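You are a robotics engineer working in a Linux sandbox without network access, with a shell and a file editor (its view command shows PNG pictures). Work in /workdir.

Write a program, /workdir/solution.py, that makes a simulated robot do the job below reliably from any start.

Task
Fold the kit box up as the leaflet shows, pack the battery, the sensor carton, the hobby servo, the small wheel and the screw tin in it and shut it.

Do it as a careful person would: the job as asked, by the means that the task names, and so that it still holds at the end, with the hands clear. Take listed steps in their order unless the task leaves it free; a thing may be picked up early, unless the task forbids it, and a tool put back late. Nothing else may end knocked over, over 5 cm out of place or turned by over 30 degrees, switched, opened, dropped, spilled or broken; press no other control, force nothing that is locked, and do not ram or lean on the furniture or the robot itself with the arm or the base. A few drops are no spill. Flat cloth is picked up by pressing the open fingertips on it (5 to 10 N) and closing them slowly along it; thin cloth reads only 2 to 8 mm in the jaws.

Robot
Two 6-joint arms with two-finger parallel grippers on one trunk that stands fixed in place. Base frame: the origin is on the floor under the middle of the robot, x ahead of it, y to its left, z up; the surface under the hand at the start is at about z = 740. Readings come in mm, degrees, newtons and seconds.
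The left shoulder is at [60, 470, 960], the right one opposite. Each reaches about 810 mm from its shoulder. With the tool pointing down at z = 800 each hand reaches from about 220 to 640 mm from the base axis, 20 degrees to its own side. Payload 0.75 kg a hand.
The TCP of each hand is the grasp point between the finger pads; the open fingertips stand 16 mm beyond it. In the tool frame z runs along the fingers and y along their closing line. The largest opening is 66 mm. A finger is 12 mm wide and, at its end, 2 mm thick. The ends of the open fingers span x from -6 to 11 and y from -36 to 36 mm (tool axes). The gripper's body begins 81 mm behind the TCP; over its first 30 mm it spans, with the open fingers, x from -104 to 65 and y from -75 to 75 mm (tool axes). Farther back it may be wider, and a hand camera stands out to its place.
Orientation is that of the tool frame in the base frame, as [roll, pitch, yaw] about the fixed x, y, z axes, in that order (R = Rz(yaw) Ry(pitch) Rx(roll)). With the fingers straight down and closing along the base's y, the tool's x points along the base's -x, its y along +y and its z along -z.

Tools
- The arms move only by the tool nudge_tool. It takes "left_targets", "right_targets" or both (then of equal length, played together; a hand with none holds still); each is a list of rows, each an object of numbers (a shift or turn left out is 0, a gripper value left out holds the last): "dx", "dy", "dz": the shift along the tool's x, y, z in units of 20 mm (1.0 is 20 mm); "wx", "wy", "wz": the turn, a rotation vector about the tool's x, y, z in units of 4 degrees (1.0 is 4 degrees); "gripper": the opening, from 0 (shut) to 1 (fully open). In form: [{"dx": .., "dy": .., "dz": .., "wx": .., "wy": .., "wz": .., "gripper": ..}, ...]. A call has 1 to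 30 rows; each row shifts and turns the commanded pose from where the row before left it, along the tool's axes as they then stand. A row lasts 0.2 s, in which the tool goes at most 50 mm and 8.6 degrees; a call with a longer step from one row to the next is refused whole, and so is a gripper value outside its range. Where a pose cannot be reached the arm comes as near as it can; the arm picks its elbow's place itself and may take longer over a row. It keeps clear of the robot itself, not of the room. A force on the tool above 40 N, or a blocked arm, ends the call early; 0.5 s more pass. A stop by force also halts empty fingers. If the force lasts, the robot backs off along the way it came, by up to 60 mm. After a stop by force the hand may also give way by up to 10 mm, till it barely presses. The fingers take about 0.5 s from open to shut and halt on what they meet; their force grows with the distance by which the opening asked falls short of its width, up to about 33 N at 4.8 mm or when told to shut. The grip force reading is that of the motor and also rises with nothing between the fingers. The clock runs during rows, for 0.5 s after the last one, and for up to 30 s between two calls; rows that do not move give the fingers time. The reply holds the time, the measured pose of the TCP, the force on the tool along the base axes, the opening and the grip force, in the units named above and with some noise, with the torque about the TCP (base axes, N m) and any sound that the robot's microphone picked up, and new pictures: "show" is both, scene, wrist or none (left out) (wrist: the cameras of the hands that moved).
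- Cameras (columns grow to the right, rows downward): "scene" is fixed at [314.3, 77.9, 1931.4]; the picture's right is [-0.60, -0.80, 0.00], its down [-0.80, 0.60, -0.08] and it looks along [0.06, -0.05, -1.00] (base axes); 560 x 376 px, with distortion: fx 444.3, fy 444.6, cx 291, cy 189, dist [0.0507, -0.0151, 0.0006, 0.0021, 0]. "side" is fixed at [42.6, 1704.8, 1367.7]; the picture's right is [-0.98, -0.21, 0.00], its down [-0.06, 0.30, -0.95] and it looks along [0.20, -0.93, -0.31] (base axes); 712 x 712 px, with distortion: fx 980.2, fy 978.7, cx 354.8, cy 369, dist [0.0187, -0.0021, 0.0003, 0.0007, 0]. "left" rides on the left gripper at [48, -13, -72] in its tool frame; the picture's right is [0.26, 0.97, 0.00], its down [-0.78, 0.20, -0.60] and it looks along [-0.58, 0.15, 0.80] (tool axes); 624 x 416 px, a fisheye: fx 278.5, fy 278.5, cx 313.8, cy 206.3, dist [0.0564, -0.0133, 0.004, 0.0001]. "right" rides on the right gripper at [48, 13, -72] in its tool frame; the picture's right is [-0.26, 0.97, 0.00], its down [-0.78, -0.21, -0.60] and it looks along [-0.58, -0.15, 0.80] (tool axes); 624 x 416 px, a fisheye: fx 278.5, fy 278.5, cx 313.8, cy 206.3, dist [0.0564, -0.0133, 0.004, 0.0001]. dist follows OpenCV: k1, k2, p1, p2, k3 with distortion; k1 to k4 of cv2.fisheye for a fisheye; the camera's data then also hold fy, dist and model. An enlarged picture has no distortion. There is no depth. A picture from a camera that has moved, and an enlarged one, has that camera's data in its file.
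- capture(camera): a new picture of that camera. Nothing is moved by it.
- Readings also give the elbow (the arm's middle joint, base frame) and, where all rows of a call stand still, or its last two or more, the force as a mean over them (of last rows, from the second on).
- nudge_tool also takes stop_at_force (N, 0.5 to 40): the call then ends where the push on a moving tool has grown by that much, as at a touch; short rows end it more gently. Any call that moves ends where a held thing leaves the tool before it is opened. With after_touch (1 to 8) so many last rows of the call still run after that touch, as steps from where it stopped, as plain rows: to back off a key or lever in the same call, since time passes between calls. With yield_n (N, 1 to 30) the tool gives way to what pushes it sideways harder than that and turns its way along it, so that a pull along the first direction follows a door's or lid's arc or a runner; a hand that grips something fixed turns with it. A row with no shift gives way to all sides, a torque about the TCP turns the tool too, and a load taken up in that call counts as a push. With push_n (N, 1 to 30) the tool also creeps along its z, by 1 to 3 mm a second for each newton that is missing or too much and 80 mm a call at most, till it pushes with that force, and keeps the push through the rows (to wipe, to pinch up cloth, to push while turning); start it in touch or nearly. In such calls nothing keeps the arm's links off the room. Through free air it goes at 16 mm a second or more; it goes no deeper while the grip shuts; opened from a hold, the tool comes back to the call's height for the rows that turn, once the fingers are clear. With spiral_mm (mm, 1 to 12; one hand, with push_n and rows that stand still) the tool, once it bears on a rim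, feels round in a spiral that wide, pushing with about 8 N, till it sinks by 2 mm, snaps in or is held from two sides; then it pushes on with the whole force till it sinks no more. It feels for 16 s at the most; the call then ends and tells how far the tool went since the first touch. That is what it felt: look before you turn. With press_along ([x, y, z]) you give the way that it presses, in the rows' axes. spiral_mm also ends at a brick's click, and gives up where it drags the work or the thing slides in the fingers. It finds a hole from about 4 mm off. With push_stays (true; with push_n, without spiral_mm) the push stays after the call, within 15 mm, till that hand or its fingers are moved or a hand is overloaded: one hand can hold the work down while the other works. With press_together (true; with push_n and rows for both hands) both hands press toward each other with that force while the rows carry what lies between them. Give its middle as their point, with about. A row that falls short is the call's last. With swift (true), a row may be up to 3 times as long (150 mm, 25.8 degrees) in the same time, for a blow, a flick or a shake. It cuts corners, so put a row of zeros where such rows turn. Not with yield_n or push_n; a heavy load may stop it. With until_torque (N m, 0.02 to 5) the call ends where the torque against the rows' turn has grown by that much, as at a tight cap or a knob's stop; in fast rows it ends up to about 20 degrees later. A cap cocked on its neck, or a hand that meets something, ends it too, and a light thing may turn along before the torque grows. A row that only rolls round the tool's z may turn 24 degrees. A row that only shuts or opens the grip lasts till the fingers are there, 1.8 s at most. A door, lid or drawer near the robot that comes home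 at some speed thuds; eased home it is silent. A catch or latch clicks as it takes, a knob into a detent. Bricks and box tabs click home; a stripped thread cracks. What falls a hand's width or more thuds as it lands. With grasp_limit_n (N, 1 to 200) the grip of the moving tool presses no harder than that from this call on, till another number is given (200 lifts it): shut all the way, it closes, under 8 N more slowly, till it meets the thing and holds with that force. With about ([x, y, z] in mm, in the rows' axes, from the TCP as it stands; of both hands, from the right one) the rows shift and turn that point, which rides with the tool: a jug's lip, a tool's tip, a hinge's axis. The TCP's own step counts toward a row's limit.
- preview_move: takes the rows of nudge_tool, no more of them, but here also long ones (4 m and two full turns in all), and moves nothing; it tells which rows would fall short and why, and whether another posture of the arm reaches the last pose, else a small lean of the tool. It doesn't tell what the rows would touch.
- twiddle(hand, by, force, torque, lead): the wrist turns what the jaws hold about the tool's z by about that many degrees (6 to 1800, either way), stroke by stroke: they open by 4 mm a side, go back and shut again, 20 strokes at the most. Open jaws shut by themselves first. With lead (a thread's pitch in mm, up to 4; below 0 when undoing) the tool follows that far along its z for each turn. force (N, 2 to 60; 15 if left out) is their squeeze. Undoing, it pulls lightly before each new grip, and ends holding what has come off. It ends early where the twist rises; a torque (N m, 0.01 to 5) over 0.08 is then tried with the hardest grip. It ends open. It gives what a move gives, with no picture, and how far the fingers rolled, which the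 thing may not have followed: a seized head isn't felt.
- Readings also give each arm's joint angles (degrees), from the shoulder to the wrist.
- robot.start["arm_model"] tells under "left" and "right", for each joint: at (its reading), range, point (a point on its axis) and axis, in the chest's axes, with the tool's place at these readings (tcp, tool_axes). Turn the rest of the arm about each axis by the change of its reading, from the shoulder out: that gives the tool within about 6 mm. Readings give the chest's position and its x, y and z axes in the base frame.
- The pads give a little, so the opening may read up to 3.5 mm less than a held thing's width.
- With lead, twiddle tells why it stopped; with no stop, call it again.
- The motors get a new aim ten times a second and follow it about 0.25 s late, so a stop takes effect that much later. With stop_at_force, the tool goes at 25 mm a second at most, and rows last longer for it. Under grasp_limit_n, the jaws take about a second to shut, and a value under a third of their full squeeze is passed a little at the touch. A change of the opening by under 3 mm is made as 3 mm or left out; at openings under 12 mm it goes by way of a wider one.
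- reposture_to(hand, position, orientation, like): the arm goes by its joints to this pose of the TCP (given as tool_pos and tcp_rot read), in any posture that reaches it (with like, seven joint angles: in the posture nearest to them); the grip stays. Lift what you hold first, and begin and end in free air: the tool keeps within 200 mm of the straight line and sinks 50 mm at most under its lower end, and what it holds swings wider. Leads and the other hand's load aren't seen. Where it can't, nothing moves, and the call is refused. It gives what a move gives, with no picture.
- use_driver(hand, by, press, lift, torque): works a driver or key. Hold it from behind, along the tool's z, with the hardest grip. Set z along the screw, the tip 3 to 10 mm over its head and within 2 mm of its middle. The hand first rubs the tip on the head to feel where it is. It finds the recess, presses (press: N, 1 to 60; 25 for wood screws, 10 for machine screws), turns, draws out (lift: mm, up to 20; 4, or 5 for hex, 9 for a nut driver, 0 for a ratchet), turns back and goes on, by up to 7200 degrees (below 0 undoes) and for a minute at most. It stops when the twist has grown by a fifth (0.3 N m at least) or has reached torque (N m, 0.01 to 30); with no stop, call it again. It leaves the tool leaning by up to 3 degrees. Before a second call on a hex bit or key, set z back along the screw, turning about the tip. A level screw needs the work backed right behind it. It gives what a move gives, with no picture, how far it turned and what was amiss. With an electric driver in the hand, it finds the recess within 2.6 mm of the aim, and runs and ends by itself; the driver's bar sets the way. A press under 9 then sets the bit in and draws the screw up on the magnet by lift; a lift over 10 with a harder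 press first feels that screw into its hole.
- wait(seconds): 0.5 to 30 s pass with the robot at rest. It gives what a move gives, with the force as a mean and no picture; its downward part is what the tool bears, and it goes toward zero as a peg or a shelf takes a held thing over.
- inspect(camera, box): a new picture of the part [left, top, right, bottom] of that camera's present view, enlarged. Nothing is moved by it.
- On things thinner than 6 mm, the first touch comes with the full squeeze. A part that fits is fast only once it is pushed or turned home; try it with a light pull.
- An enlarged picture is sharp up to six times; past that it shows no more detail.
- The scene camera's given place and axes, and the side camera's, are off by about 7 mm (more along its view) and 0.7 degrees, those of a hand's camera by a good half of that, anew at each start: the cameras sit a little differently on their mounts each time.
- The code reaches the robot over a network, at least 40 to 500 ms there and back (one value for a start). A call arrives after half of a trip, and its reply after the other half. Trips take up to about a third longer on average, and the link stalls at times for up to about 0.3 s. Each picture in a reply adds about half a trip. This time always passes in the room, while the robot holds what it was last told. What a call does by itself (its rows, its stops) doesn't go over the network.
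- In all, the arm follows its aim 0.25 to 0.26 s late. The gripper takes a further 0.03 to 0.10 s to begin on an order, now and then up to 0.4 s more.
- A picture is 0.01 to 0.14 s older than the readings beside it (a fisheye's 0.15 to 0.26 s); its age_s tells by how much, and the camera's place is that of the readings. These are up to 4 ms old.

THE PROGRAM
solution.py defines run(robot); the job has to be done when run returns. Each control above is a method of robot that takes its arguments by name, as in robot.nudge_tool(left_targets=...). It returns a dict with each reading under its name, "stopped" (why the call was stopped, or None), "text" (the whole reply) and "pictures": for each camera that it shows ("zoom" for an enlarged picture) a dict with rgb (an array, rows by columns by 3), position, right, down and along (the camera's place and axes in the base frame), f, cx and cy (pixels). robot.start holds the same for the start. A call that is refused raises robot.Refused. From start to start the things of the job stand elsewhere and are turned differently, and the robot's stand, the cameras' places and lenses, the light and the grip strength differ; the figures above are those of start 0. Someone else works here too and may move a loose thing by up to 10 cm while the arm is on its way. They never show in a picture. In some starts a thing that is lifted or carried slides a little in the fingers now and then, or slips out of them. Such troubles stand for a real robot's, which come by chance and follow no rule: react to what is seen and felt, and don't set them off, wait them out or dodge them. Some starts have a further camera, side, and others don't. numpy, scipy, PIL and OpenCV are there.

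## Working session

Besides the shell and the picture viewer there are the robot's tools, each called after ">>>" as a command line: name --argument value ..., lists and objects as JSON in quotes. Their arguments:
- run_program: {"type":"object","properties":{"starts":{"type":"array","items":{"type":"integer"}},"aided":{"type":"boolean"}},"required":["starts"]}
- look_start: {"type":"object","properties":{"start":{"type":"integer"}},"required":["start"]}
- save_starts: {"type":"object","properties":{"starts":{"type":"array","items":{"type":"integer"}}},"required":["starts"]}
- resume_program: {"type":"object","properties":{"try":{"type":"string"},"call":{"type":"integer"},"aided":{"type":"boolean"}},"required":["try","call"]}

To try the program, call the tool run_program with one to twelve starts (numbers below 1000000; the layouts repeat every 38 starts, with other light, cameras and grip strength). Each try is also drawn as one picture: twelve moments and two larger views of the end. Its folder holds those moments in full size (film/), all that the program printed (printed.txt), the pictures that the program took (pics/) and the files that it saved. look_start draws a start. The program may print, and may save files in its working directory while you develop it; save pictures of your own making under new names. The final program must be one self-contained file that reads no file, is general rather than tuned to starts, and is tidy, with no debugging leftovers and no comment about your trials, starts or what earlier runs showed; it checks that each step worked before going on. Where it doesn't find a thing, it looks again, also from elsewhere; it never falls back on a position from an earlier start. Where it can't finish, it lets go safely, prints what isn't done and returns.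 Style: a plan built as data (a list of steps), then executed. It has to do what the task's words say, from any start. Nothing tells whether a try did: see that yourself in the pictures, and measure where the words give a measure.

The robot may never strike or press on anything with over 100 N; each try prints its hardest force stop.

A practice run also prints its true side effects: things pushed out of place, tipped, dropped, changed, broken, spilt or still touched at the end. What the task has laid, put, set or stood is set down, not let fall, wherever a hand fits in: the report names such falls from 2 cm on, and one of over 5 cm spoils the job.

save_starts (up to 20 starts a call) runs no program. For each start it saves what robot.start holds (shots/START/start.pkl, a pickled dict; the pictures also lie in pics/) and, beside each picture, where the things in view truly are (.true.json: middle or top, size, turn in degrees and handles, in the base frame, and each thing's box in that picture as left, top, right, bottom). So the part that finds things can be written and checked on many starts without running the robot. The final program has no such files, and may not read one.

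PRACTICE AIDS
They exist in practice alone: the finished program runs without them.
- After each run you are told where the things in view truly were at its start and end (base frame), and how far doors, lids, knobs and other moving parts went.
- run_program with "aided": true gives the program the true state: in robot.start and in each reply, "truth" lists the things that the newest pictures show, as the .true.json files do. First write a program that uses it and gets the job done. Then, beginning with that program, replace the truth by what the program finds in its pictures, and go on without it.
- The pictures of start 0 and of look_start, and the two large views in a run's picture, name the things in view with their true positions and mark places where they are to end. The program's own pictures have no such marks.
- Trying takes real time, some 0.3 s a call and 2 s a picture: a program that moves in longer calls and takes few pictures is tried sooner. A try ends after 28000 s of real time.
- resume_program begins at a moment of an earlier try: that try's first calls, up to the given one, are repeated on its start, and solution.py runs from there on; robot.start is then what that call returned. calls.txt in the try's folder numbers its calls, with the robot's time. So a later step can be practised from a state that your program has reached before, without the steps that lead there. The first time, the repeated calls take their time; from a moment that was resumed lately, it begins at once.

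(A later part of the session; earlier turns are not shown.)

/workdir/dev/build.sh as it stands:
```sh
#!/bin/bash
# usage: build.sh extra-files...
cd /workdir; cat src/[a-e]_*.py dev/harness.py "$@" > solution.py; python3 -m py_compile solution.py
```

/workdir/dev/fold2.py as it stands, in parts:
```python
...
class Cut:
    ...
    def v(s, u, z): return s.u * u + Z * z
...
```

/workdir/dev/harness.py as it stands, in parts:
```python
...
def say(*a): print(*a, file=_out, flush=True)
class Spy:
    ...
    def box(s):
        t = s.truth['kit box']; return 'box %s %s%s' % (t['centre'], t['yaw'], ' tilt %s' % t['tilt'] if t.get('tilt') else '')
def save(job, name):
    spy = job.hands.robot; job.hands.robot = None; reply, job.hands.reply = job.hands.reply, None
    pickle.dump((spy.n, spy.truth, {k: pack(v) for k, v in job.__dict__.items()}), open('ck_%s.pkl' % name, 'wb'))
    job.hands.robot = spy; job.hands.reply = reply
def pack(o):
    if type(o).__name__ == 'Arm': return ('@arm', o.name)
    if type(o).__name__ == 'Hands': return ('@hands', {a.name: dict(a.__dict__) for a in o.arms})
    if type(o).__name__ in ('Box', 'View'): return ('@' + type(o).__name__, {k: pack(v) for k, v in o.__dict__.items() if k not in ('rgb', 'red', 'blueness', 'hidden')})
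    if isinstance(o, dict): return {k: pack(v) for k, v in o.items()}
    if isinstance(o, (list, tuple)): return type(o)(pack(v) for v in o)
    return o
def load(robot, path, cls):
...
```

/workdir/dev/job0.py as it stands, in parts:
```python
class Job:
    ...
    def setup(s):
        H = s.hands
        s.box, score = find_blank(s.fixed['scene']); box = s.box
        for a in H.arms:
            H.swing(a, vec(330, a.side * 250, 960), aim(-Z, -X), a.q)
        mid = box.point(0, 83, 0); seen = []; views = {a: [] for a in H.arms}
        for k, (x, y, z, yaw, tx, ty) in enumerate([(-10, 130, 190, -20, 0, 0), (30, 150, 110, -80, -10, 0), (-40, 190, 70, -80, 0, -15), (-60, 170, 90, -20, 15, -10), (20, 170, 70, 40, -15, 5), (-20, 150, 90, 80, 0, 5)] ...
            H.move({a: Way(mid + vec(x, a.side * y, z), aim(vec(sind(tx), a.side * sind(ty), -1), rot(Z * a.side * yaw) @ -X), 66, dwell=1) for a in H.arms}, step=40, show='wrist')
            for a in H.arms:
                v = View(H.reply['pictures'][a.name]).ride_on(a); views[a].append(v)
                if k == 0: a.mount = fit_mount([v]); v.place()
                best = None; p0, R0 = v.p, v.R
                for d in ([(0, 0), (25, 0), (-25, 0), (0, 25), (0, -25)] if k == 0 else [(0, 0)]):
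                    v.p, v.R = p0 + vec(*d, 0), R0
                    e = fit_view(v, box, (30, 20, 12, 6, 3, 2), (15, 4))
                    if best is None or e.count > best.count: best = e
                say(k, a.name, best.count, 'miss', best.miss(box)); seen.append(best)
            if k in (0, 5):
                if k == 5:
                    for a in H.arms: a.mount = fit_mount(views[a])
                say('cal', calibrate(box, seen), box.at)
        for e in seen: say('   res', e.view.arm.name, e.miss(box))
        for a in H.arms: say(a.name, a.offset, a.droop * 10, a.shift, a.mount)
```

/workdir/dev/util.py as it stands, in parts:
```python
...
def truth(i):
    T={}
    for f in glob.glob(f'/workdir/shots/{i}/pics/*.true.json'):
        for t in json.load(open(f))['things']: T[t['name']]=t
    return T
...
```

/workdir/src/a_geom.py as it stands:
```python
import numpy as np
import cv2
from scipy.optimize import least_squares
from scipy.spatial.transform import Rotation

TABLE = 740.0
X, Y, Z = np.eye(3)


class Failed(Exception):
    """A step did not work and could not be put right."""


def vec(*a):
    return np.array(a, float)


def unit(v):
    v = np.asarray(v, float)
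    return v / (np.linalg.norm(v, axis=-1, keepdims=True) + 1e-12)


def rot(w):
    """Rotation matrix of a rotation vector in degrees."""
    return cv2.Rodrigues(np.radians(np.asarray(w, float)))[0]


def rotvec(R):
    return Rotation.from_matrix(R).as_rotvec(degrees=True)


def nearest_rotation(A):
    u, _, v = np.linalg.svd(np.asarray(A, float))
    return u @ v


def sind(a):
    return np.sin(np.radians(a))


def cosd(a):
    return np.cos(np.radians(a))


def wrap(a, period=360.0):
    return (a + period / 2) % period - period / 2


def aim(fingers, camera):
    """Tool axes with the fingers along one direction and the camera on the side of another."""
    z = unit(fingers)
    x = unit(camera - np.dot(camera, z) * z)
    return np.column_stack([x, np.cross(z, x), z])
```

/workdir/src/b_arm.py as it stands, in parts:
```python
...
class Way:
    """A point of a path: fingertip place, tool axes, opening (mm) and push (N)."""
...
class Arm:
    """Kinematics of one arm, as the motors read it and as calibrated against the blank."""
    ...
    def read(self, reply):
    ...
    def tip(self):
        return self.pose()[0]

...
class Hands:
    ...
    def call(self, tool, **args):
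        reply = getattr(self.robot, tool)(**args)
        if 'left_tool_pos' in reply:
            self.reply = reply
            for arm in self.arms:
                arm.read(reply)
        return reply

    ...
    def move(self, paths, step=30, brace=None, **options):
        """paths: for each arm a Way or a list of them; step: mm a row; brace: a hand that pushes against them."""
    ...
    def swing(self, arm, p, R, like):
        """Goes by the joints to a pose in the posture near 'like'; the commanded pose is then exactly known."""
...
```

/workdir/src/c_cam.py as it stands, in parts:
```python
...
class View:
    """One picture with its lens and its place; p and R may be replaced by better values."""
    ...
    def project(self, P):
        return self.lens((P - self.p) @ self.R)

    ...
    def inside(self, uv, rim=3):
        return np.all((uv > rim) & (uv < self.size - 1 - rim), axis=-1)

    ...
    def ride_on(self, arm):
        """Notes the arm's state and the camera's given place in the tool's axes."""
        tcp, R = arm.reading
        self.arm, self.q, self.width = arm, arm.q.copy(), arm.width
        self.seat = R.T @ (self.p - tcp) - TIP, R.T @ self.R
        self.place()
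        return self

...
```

View /workdir/tmp/lay0.png

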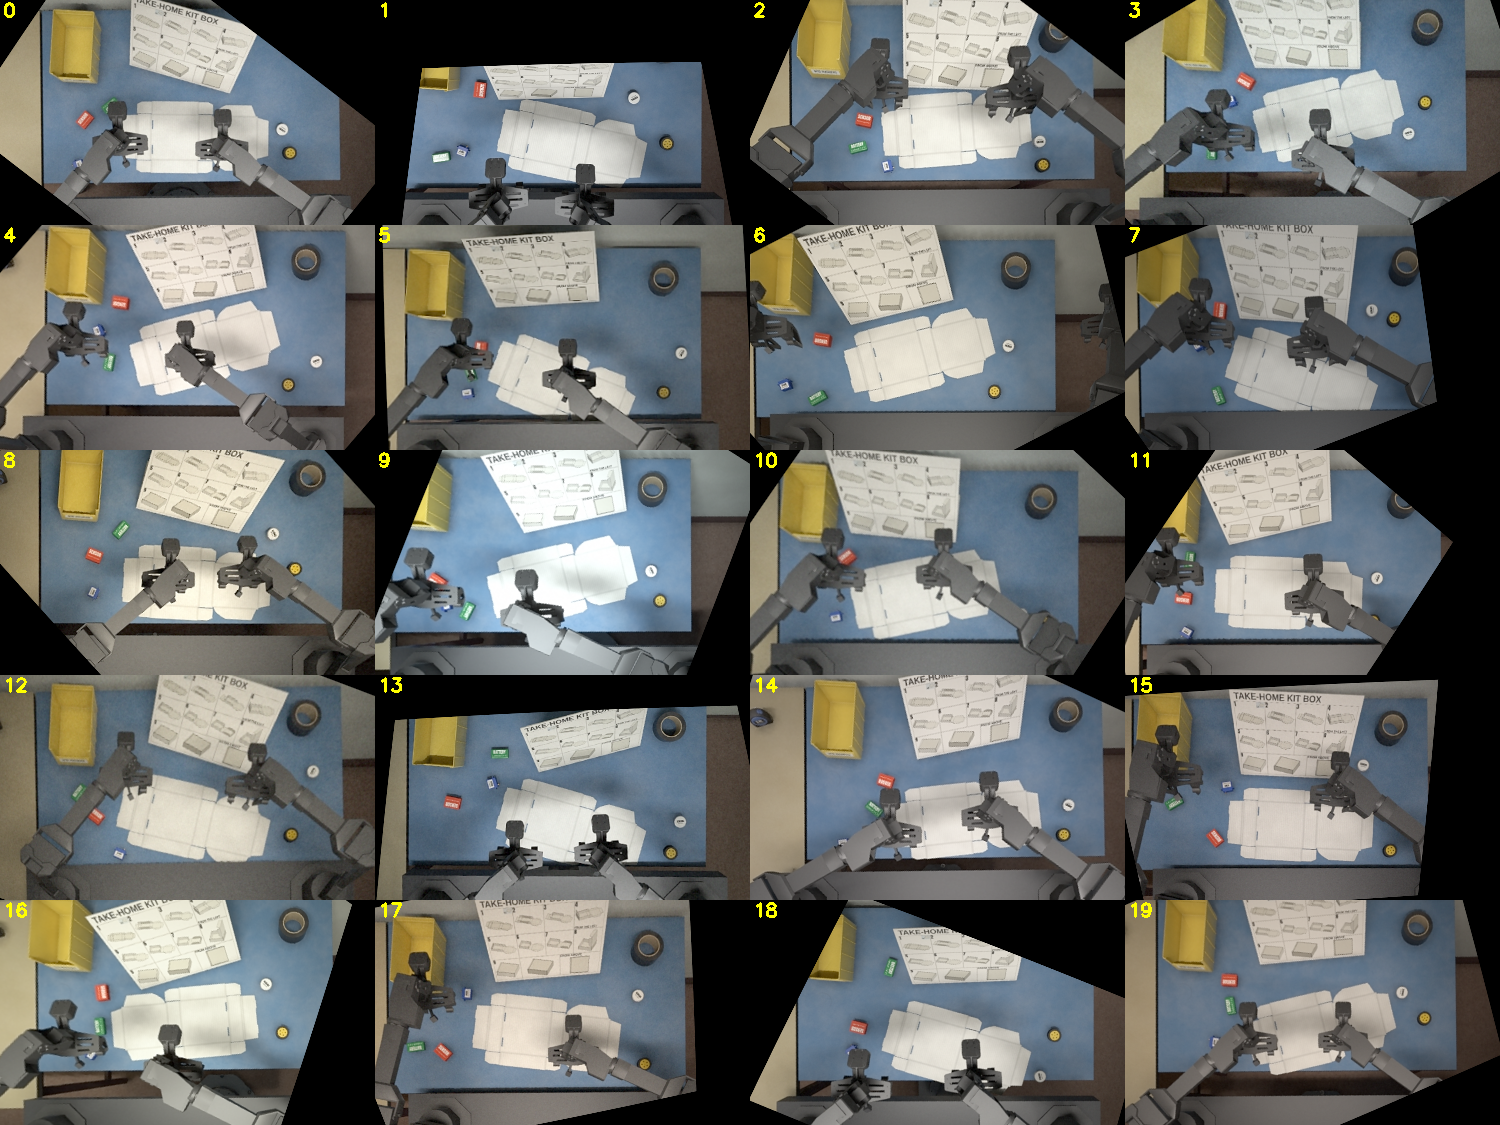

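View /workdir/tmp/lay1.png

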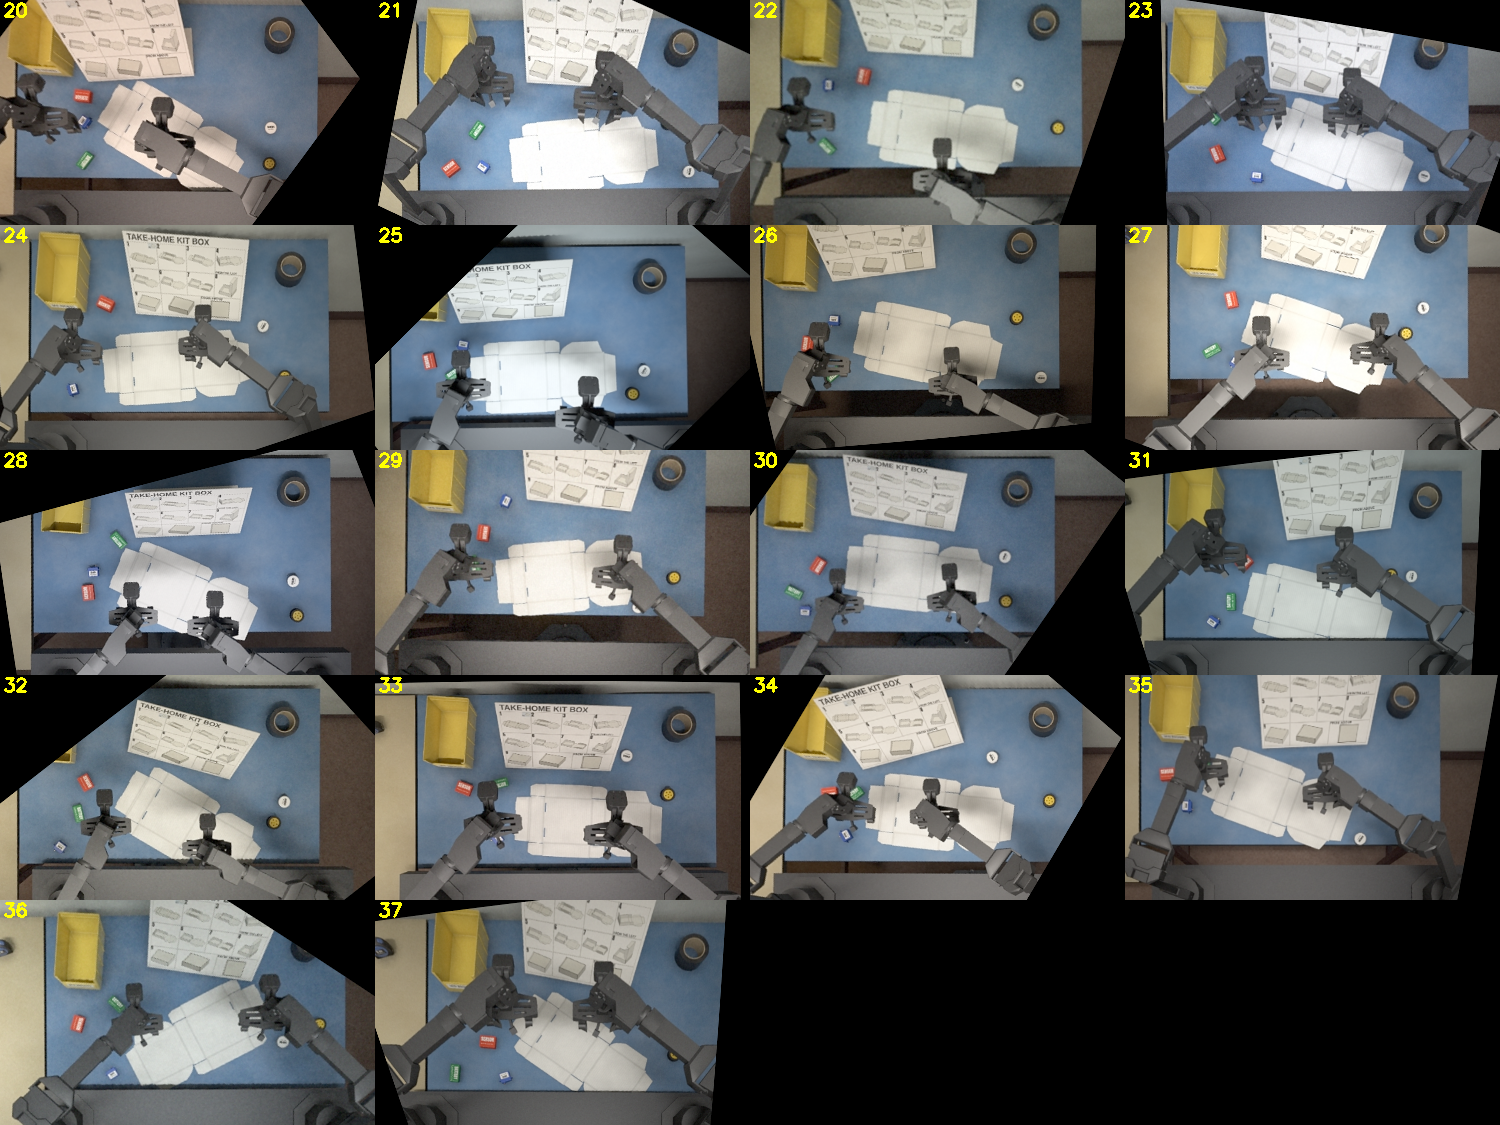

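```bash
cd /workdir && python3 - <<'EOF'
import sys,pickle,numpy as np,cv2
sys.path.insert(0,'dev'); import util
src=''.join(open('src/'+f).read() for f in ('a_geom.py','b_arm.py','c_cam.py','d_box.py'))
exec(src)
np.set_printoptions(precision=0,suppress=True,linewidth=200)
names=['battery','sensor carton','hobby servo','small wheel','screw tin']
for s in range(38):
    st=pickle.load(open(f'shots/{s}/start.pkl','rb')); T=util.truth(s); v=View(st['pictures']['scene'])
    out=[]
    for n in names:
        if n not in T: out.append('   ?   '); continue
        c=np.array(T[n]['centre']); r=np.hypot(c[0]-60,abs(c[1])-470)
        out.append('%3d,%4d r%3d%s'%(c[0],c[1],r,' ' if v.inside(v.project(c),8) else '!'))
    b=T['kit box']
    print(s,'%3d %4d %4d'%(*b['centre'][:2],b['yaw']%360),'|'.join(out),v.p, 'S' if 'side' in st['pictures'] else '')
a=Arm('left',st); print(a.points,a.axes,a.tip0,a.limits,a.home)
EOF
```

```text
0 410   48  179 540, 304 r507 |483, 406 r427 |301, 436 r243 |341,-412 r286 |435,-381 r385  [ 314.   78. 1931.] S
1 373   34  168 309, 475 r249 |578, 318 r539 |338, 389 r289 |364,-425 r307 |546,-292 r517  [ 629.   29. 1832.] S
2 428   11  184 359, 315 r336 |464, 290 r442 |284, 198 r352 |283,-407 r231 |374,-395 r322  [  41.  106. 1732.] S
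3 486   12  193 362, 390 r312 |636, 255 r614 |553, 316 r516 |549,-454 r489 |426,-387 r375  [ 168. -221. 1799.] S
4 440   23  195 398, 322 r368 |635, 277 r606 |522, 360 r474 |311,-393 r262 |403,-504 r344  [  90. -423. 2170.] S
5 346   77  158 372, 367 r328 |466, 323 r431 |284, 376 r242 |291,-413 r237 |449,-484 r389  [ 343. -176. 1874.] S
6 407  153  194 252, 477 r192 |481, 454 r421 |307, 605 r281 |272,-225 r323 |451,-281 r434  [  11. -228. 1900.] S
7 349  122  161 258, 368 r222 |585, 357 r537 |459, 443 r399 |549,-320 r511 |580,-233 r571  [  -9.  -36. 1771.] S
8 391   44  177 597, 263 r575 |495, 368 r446 |348, 368 r305 |443,-421 r386 |580,-333 r537  [ 127.  395. 2148.] S
9 416   80  194 313, 374 r270 |431, 493 r371 |337, 461 r277 |352,-392 r302 |471,-357 r426  [ 279. -265. 1802.] S
10 367  125  192 425, 408 r370 |520, 355 r474 |290, 399 r240 |289,-426 r233 |299,-337 r273  [ 127.  -71. 1859.] S
11 385  176  178 512, 483 r452 |362, 506 r304 |224, 496 r166 |270,-242 r309 |439,-257 r434  [ 202.   27. 1823.] S
12 378   51  166 474, 414 r417 |383, 353 r343 |237, 262 r273 |294,-408 r242 |537,-496 r477  [-104.  177. 2193.] S
13 359   54  164 633, 260 r610 |437, 447 r377 |515, 286 r490 |241,-423 r187 |366,-459 r306  [ 606.   10. 1906.] S
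14 380  -32  185 428, 256 r425 |538, 208 r545 |287, 377 r245 |315,-499 r256 |432,-519 r375  [ 174.  -40. 1868.] S
15 362  133  177 450, 559 r400 |306, 393 r257 |510, 344 r467 |255,-309 r252 |597,-202 r600  [  96.  103. 1820.] S
16 474  -54    4 458, 367 r411 |593, 356 r545 |351, 405 r298 |423,-364 r378 |615,-302 r579  [ 306. -289. 1758.] S
17 425  171  173 368, 614 r340 |344, 503 r285 |578, 409 r521 |288,-301 r283 |559,-276 r535  [ 175.   61. 1852.] S
18 379   17  164 686, 201 r681 |447, 329 r411 |354, 357 r314 |413,-456 r353 |250,-398 r203  [ 526. -132. 1856.] S
19 434   55  193 542, 333 r501 |643, 337 r597 |395, 401 r342 |485,-440 r426 |588,-351 r541  [ 152.  -81. 2180.] S
20 426  135  150 297, 400 r247 |550, 409 r493 |448, 400 r394 |291,-328 r271 |432,-332 r396  [ 174. -229. 1740.] S
21 330    4  184 435, 346 r394 |283, 450 r223 |291, 320 r275 |457,-415 r400 |259,-491 r200  [ -69.   49. 1837.] S
22 429   70  171 365, 445 r306 |641, 297 r606 |608, 443 r548 |433,-469 r373 |604,-312 r566  [ 407. -110. 1886.] S
23 388  -22  158 496, 399 r441 |345, 375 r300 |249, 221 r312 |376,-478 r316 |252,-434 r195  [ -60.  -22. 1814.] S
24 407  127  184 467, 461 r407 |660, 325 r617 |316, 459 r256 |365,-388 r315 |567,-302 r534  [ -63. -110. 2170.] S
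25 354  150  182 370, 424 r313 |422, 522 r365 |481, 387 r429 |281,-290 r285 |373,-337 r340  [ 481.  152. 1849.] S
26 471  142  168 345, 443 r286 |468, 542 r414 |558, 435 r499 |562,-297 r530 |324,-390 r275  [ 270.    4. 1953.] S
27 493   69  161 441, 408 r386 |642, 329 r598 |390, 314 r365 |506,-363 r458 |607,-431 r548  [ 313.   92. 1847.] S
28 410  100  157 602, 284 r573 |393, 406 r339 |479, 385 r427 |298,-429 r241 |436,-412 r380  [ 628.   50. 2163.] S
29 427   59  185 477, 355 r432 |601, 319 r561 |730, 236 r709 |432,-441 r373 |313,-299 r305  [ 271.  -16. 1807.] S
30 467  163  173 387, 580 r345 |495, 482 r435 |317, 533 r264 |354,-270 r355 |532,-266 r514  [ 386.   48. 2230.] S
31 329   48  166 341, 312 r322 |496, 259 r484 |264, 382 r222 |449,-327 r414 |443,-408 r387  [  66.  -35. 1807.] S
32 373   77  150 381, 442 r322 |504, 413 r447 |245, 517 r190 |346,-332 r317 |429,-372 r381  [ 492.  203. 2273.] S
33 370  -22  177 520, 248 r510 |500, 388 r447 |299, 259 r318 |472,-421 r414 |626,-257 r604  [ 383.   68. 1841.] S
34 427   87  174 496, 342 r454 |500, 442 r440 |330, 379 r284 |472,-437 r413 |645,-208 r640  [ 132. -372. 2136.] S
35 489  211  160 596, 436 r537 |555, 569 r504 |428, 490 r368 |410,-302 r388 |297,-195 r363  [-101.  128. 2147.] S
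36 427 -110   27 519, 293 r491 |442, 448 r382 |244, 313 r241 |431,-508 r372 |364,-365 r321  [ 198.  137. 1887.] S
37 394  -15  145 263, 417 r209 |386, 287 r373 |245, 219 r311 |344,-450 r284 |489,-290 r465  [  12.  -33. 1803.] S
[[  60.  470.  912.]
 [  60.  470.  960.]
 [ 147.  359. 1231.]
 [ 270.  202. 1248.]
 [ 332.  124. 1256.]
 [ 330.  125. 1152.]] [[ 0.  0. -1.]
 [ 1.  1.  0.]
 [ 1.  1.  0.]
 [-1.  1. -0.]
 [ 1.  1. -0.]
 [ 0. -0.  1.]] [ 326.  127. 1040.] [[-175.  175.]
 [-104.   70.]
 [   2.  178.]
 [-175.  175.]
 [-105.  126.]
 [-175.  175.]] [52. 16. 69.  0. 96. 52.]
```

```bash
cd /workdir && cat > dev/e37.py <<'EOF'
from PIL import Image
def keep(job, pic, name, arm=None):
    spy = job.hands.robot
    pickle.dump((pic, pack(View(pic).ride_on(arm)) if arm else None, spy.truth), open('k%03d_%s.pkl' % (spy.n, name), 'wb'))
def run(robot):
    robot = Spy(robot); job = Job(robot); H = job.hands
    try:
        for a in H.arms:
            say(a.name, a.q); H.swing(a, vec(150, a.side * 230, 1030), aim(-Z, -Y * a.side), vec(a.side * 70, -30, 120, 0, 80, 0) * 0 + a.q); say(a.q, a.tip())
        pic = H.call('capture', camera='scene')['pictures']['scene']; keep(job, pic, 'scene'); Image.fromarray(pic['rgb']).save('p_scene.jpg')
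        v = View(pic); job.fixed['scene'] = v
        u = v.project(np.array([(x, y, TABLE) for x in (170, 760) for y in (-620, 660)])); lo, hi = u.min(0).clip(0), np.minimum(u.max(0), v.size)
        pic = H.call('inspect', camera='scene', box=[int(c) for c in (*lo, *hi)])['pictures']['zoom']; keep(job, pic, 'zoom'); Image.fromarray(pic['rgb']).save('p_zoom.jpg'); say(pic['rgb'].shape, pic['f'])
        job.setup(); say(job.box.at, robot.box()); save(job, 'cal')
        for a in H.arms: H.move({a: Way(vec(330, a.side * 330, 900), aim(-Z, -X), 66)})
        for k, pair in enumerate((('battery', 'small wheel'), ('sensor carton', 'screw tin'), ('hobby servo', None))):
            for dz, yaw in ((120, 0), (70, 50)):
                paths = {}
                for a, n in zip(H.arms, pair):
                    if n:
                        c = np.array(robot.truth[n]['centre']); d = c[:2] - a.points[0][:2]; r = np.linalg.norm(d)
                        paths[a] = Way(vec(*(c[:2] - d / r * max(0, r - 560)), TABLE + dz), aim(-Z, rot(Z * yaw) @ -vec(*d, 0)), 66, dwell=1)
                H.move(paths, show='wrist')
                for a, n in zip(H.arms, pair):
                    if n: keep(job, H.reply['pictures'][a.name], n.replace(' ', '_'), a); Image.fromarray(H.reply['pictures'][a.name]['rgb']).save('o%03d_%s.jpg' % (robot.n, a.name))
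        save(job, 'end')
    except Exception:
        say(traceback.format_exc())
EOF
sed -i 's/mid = box.point(0, 83, 0);/mid = vec(385, np.clip(box.point(0, 83, 0)[1], -40, 40), TABLE);/' dev/job0.py
dev/build.sh dev/job0.py dev/e37.py
```

```text
(no output)
```

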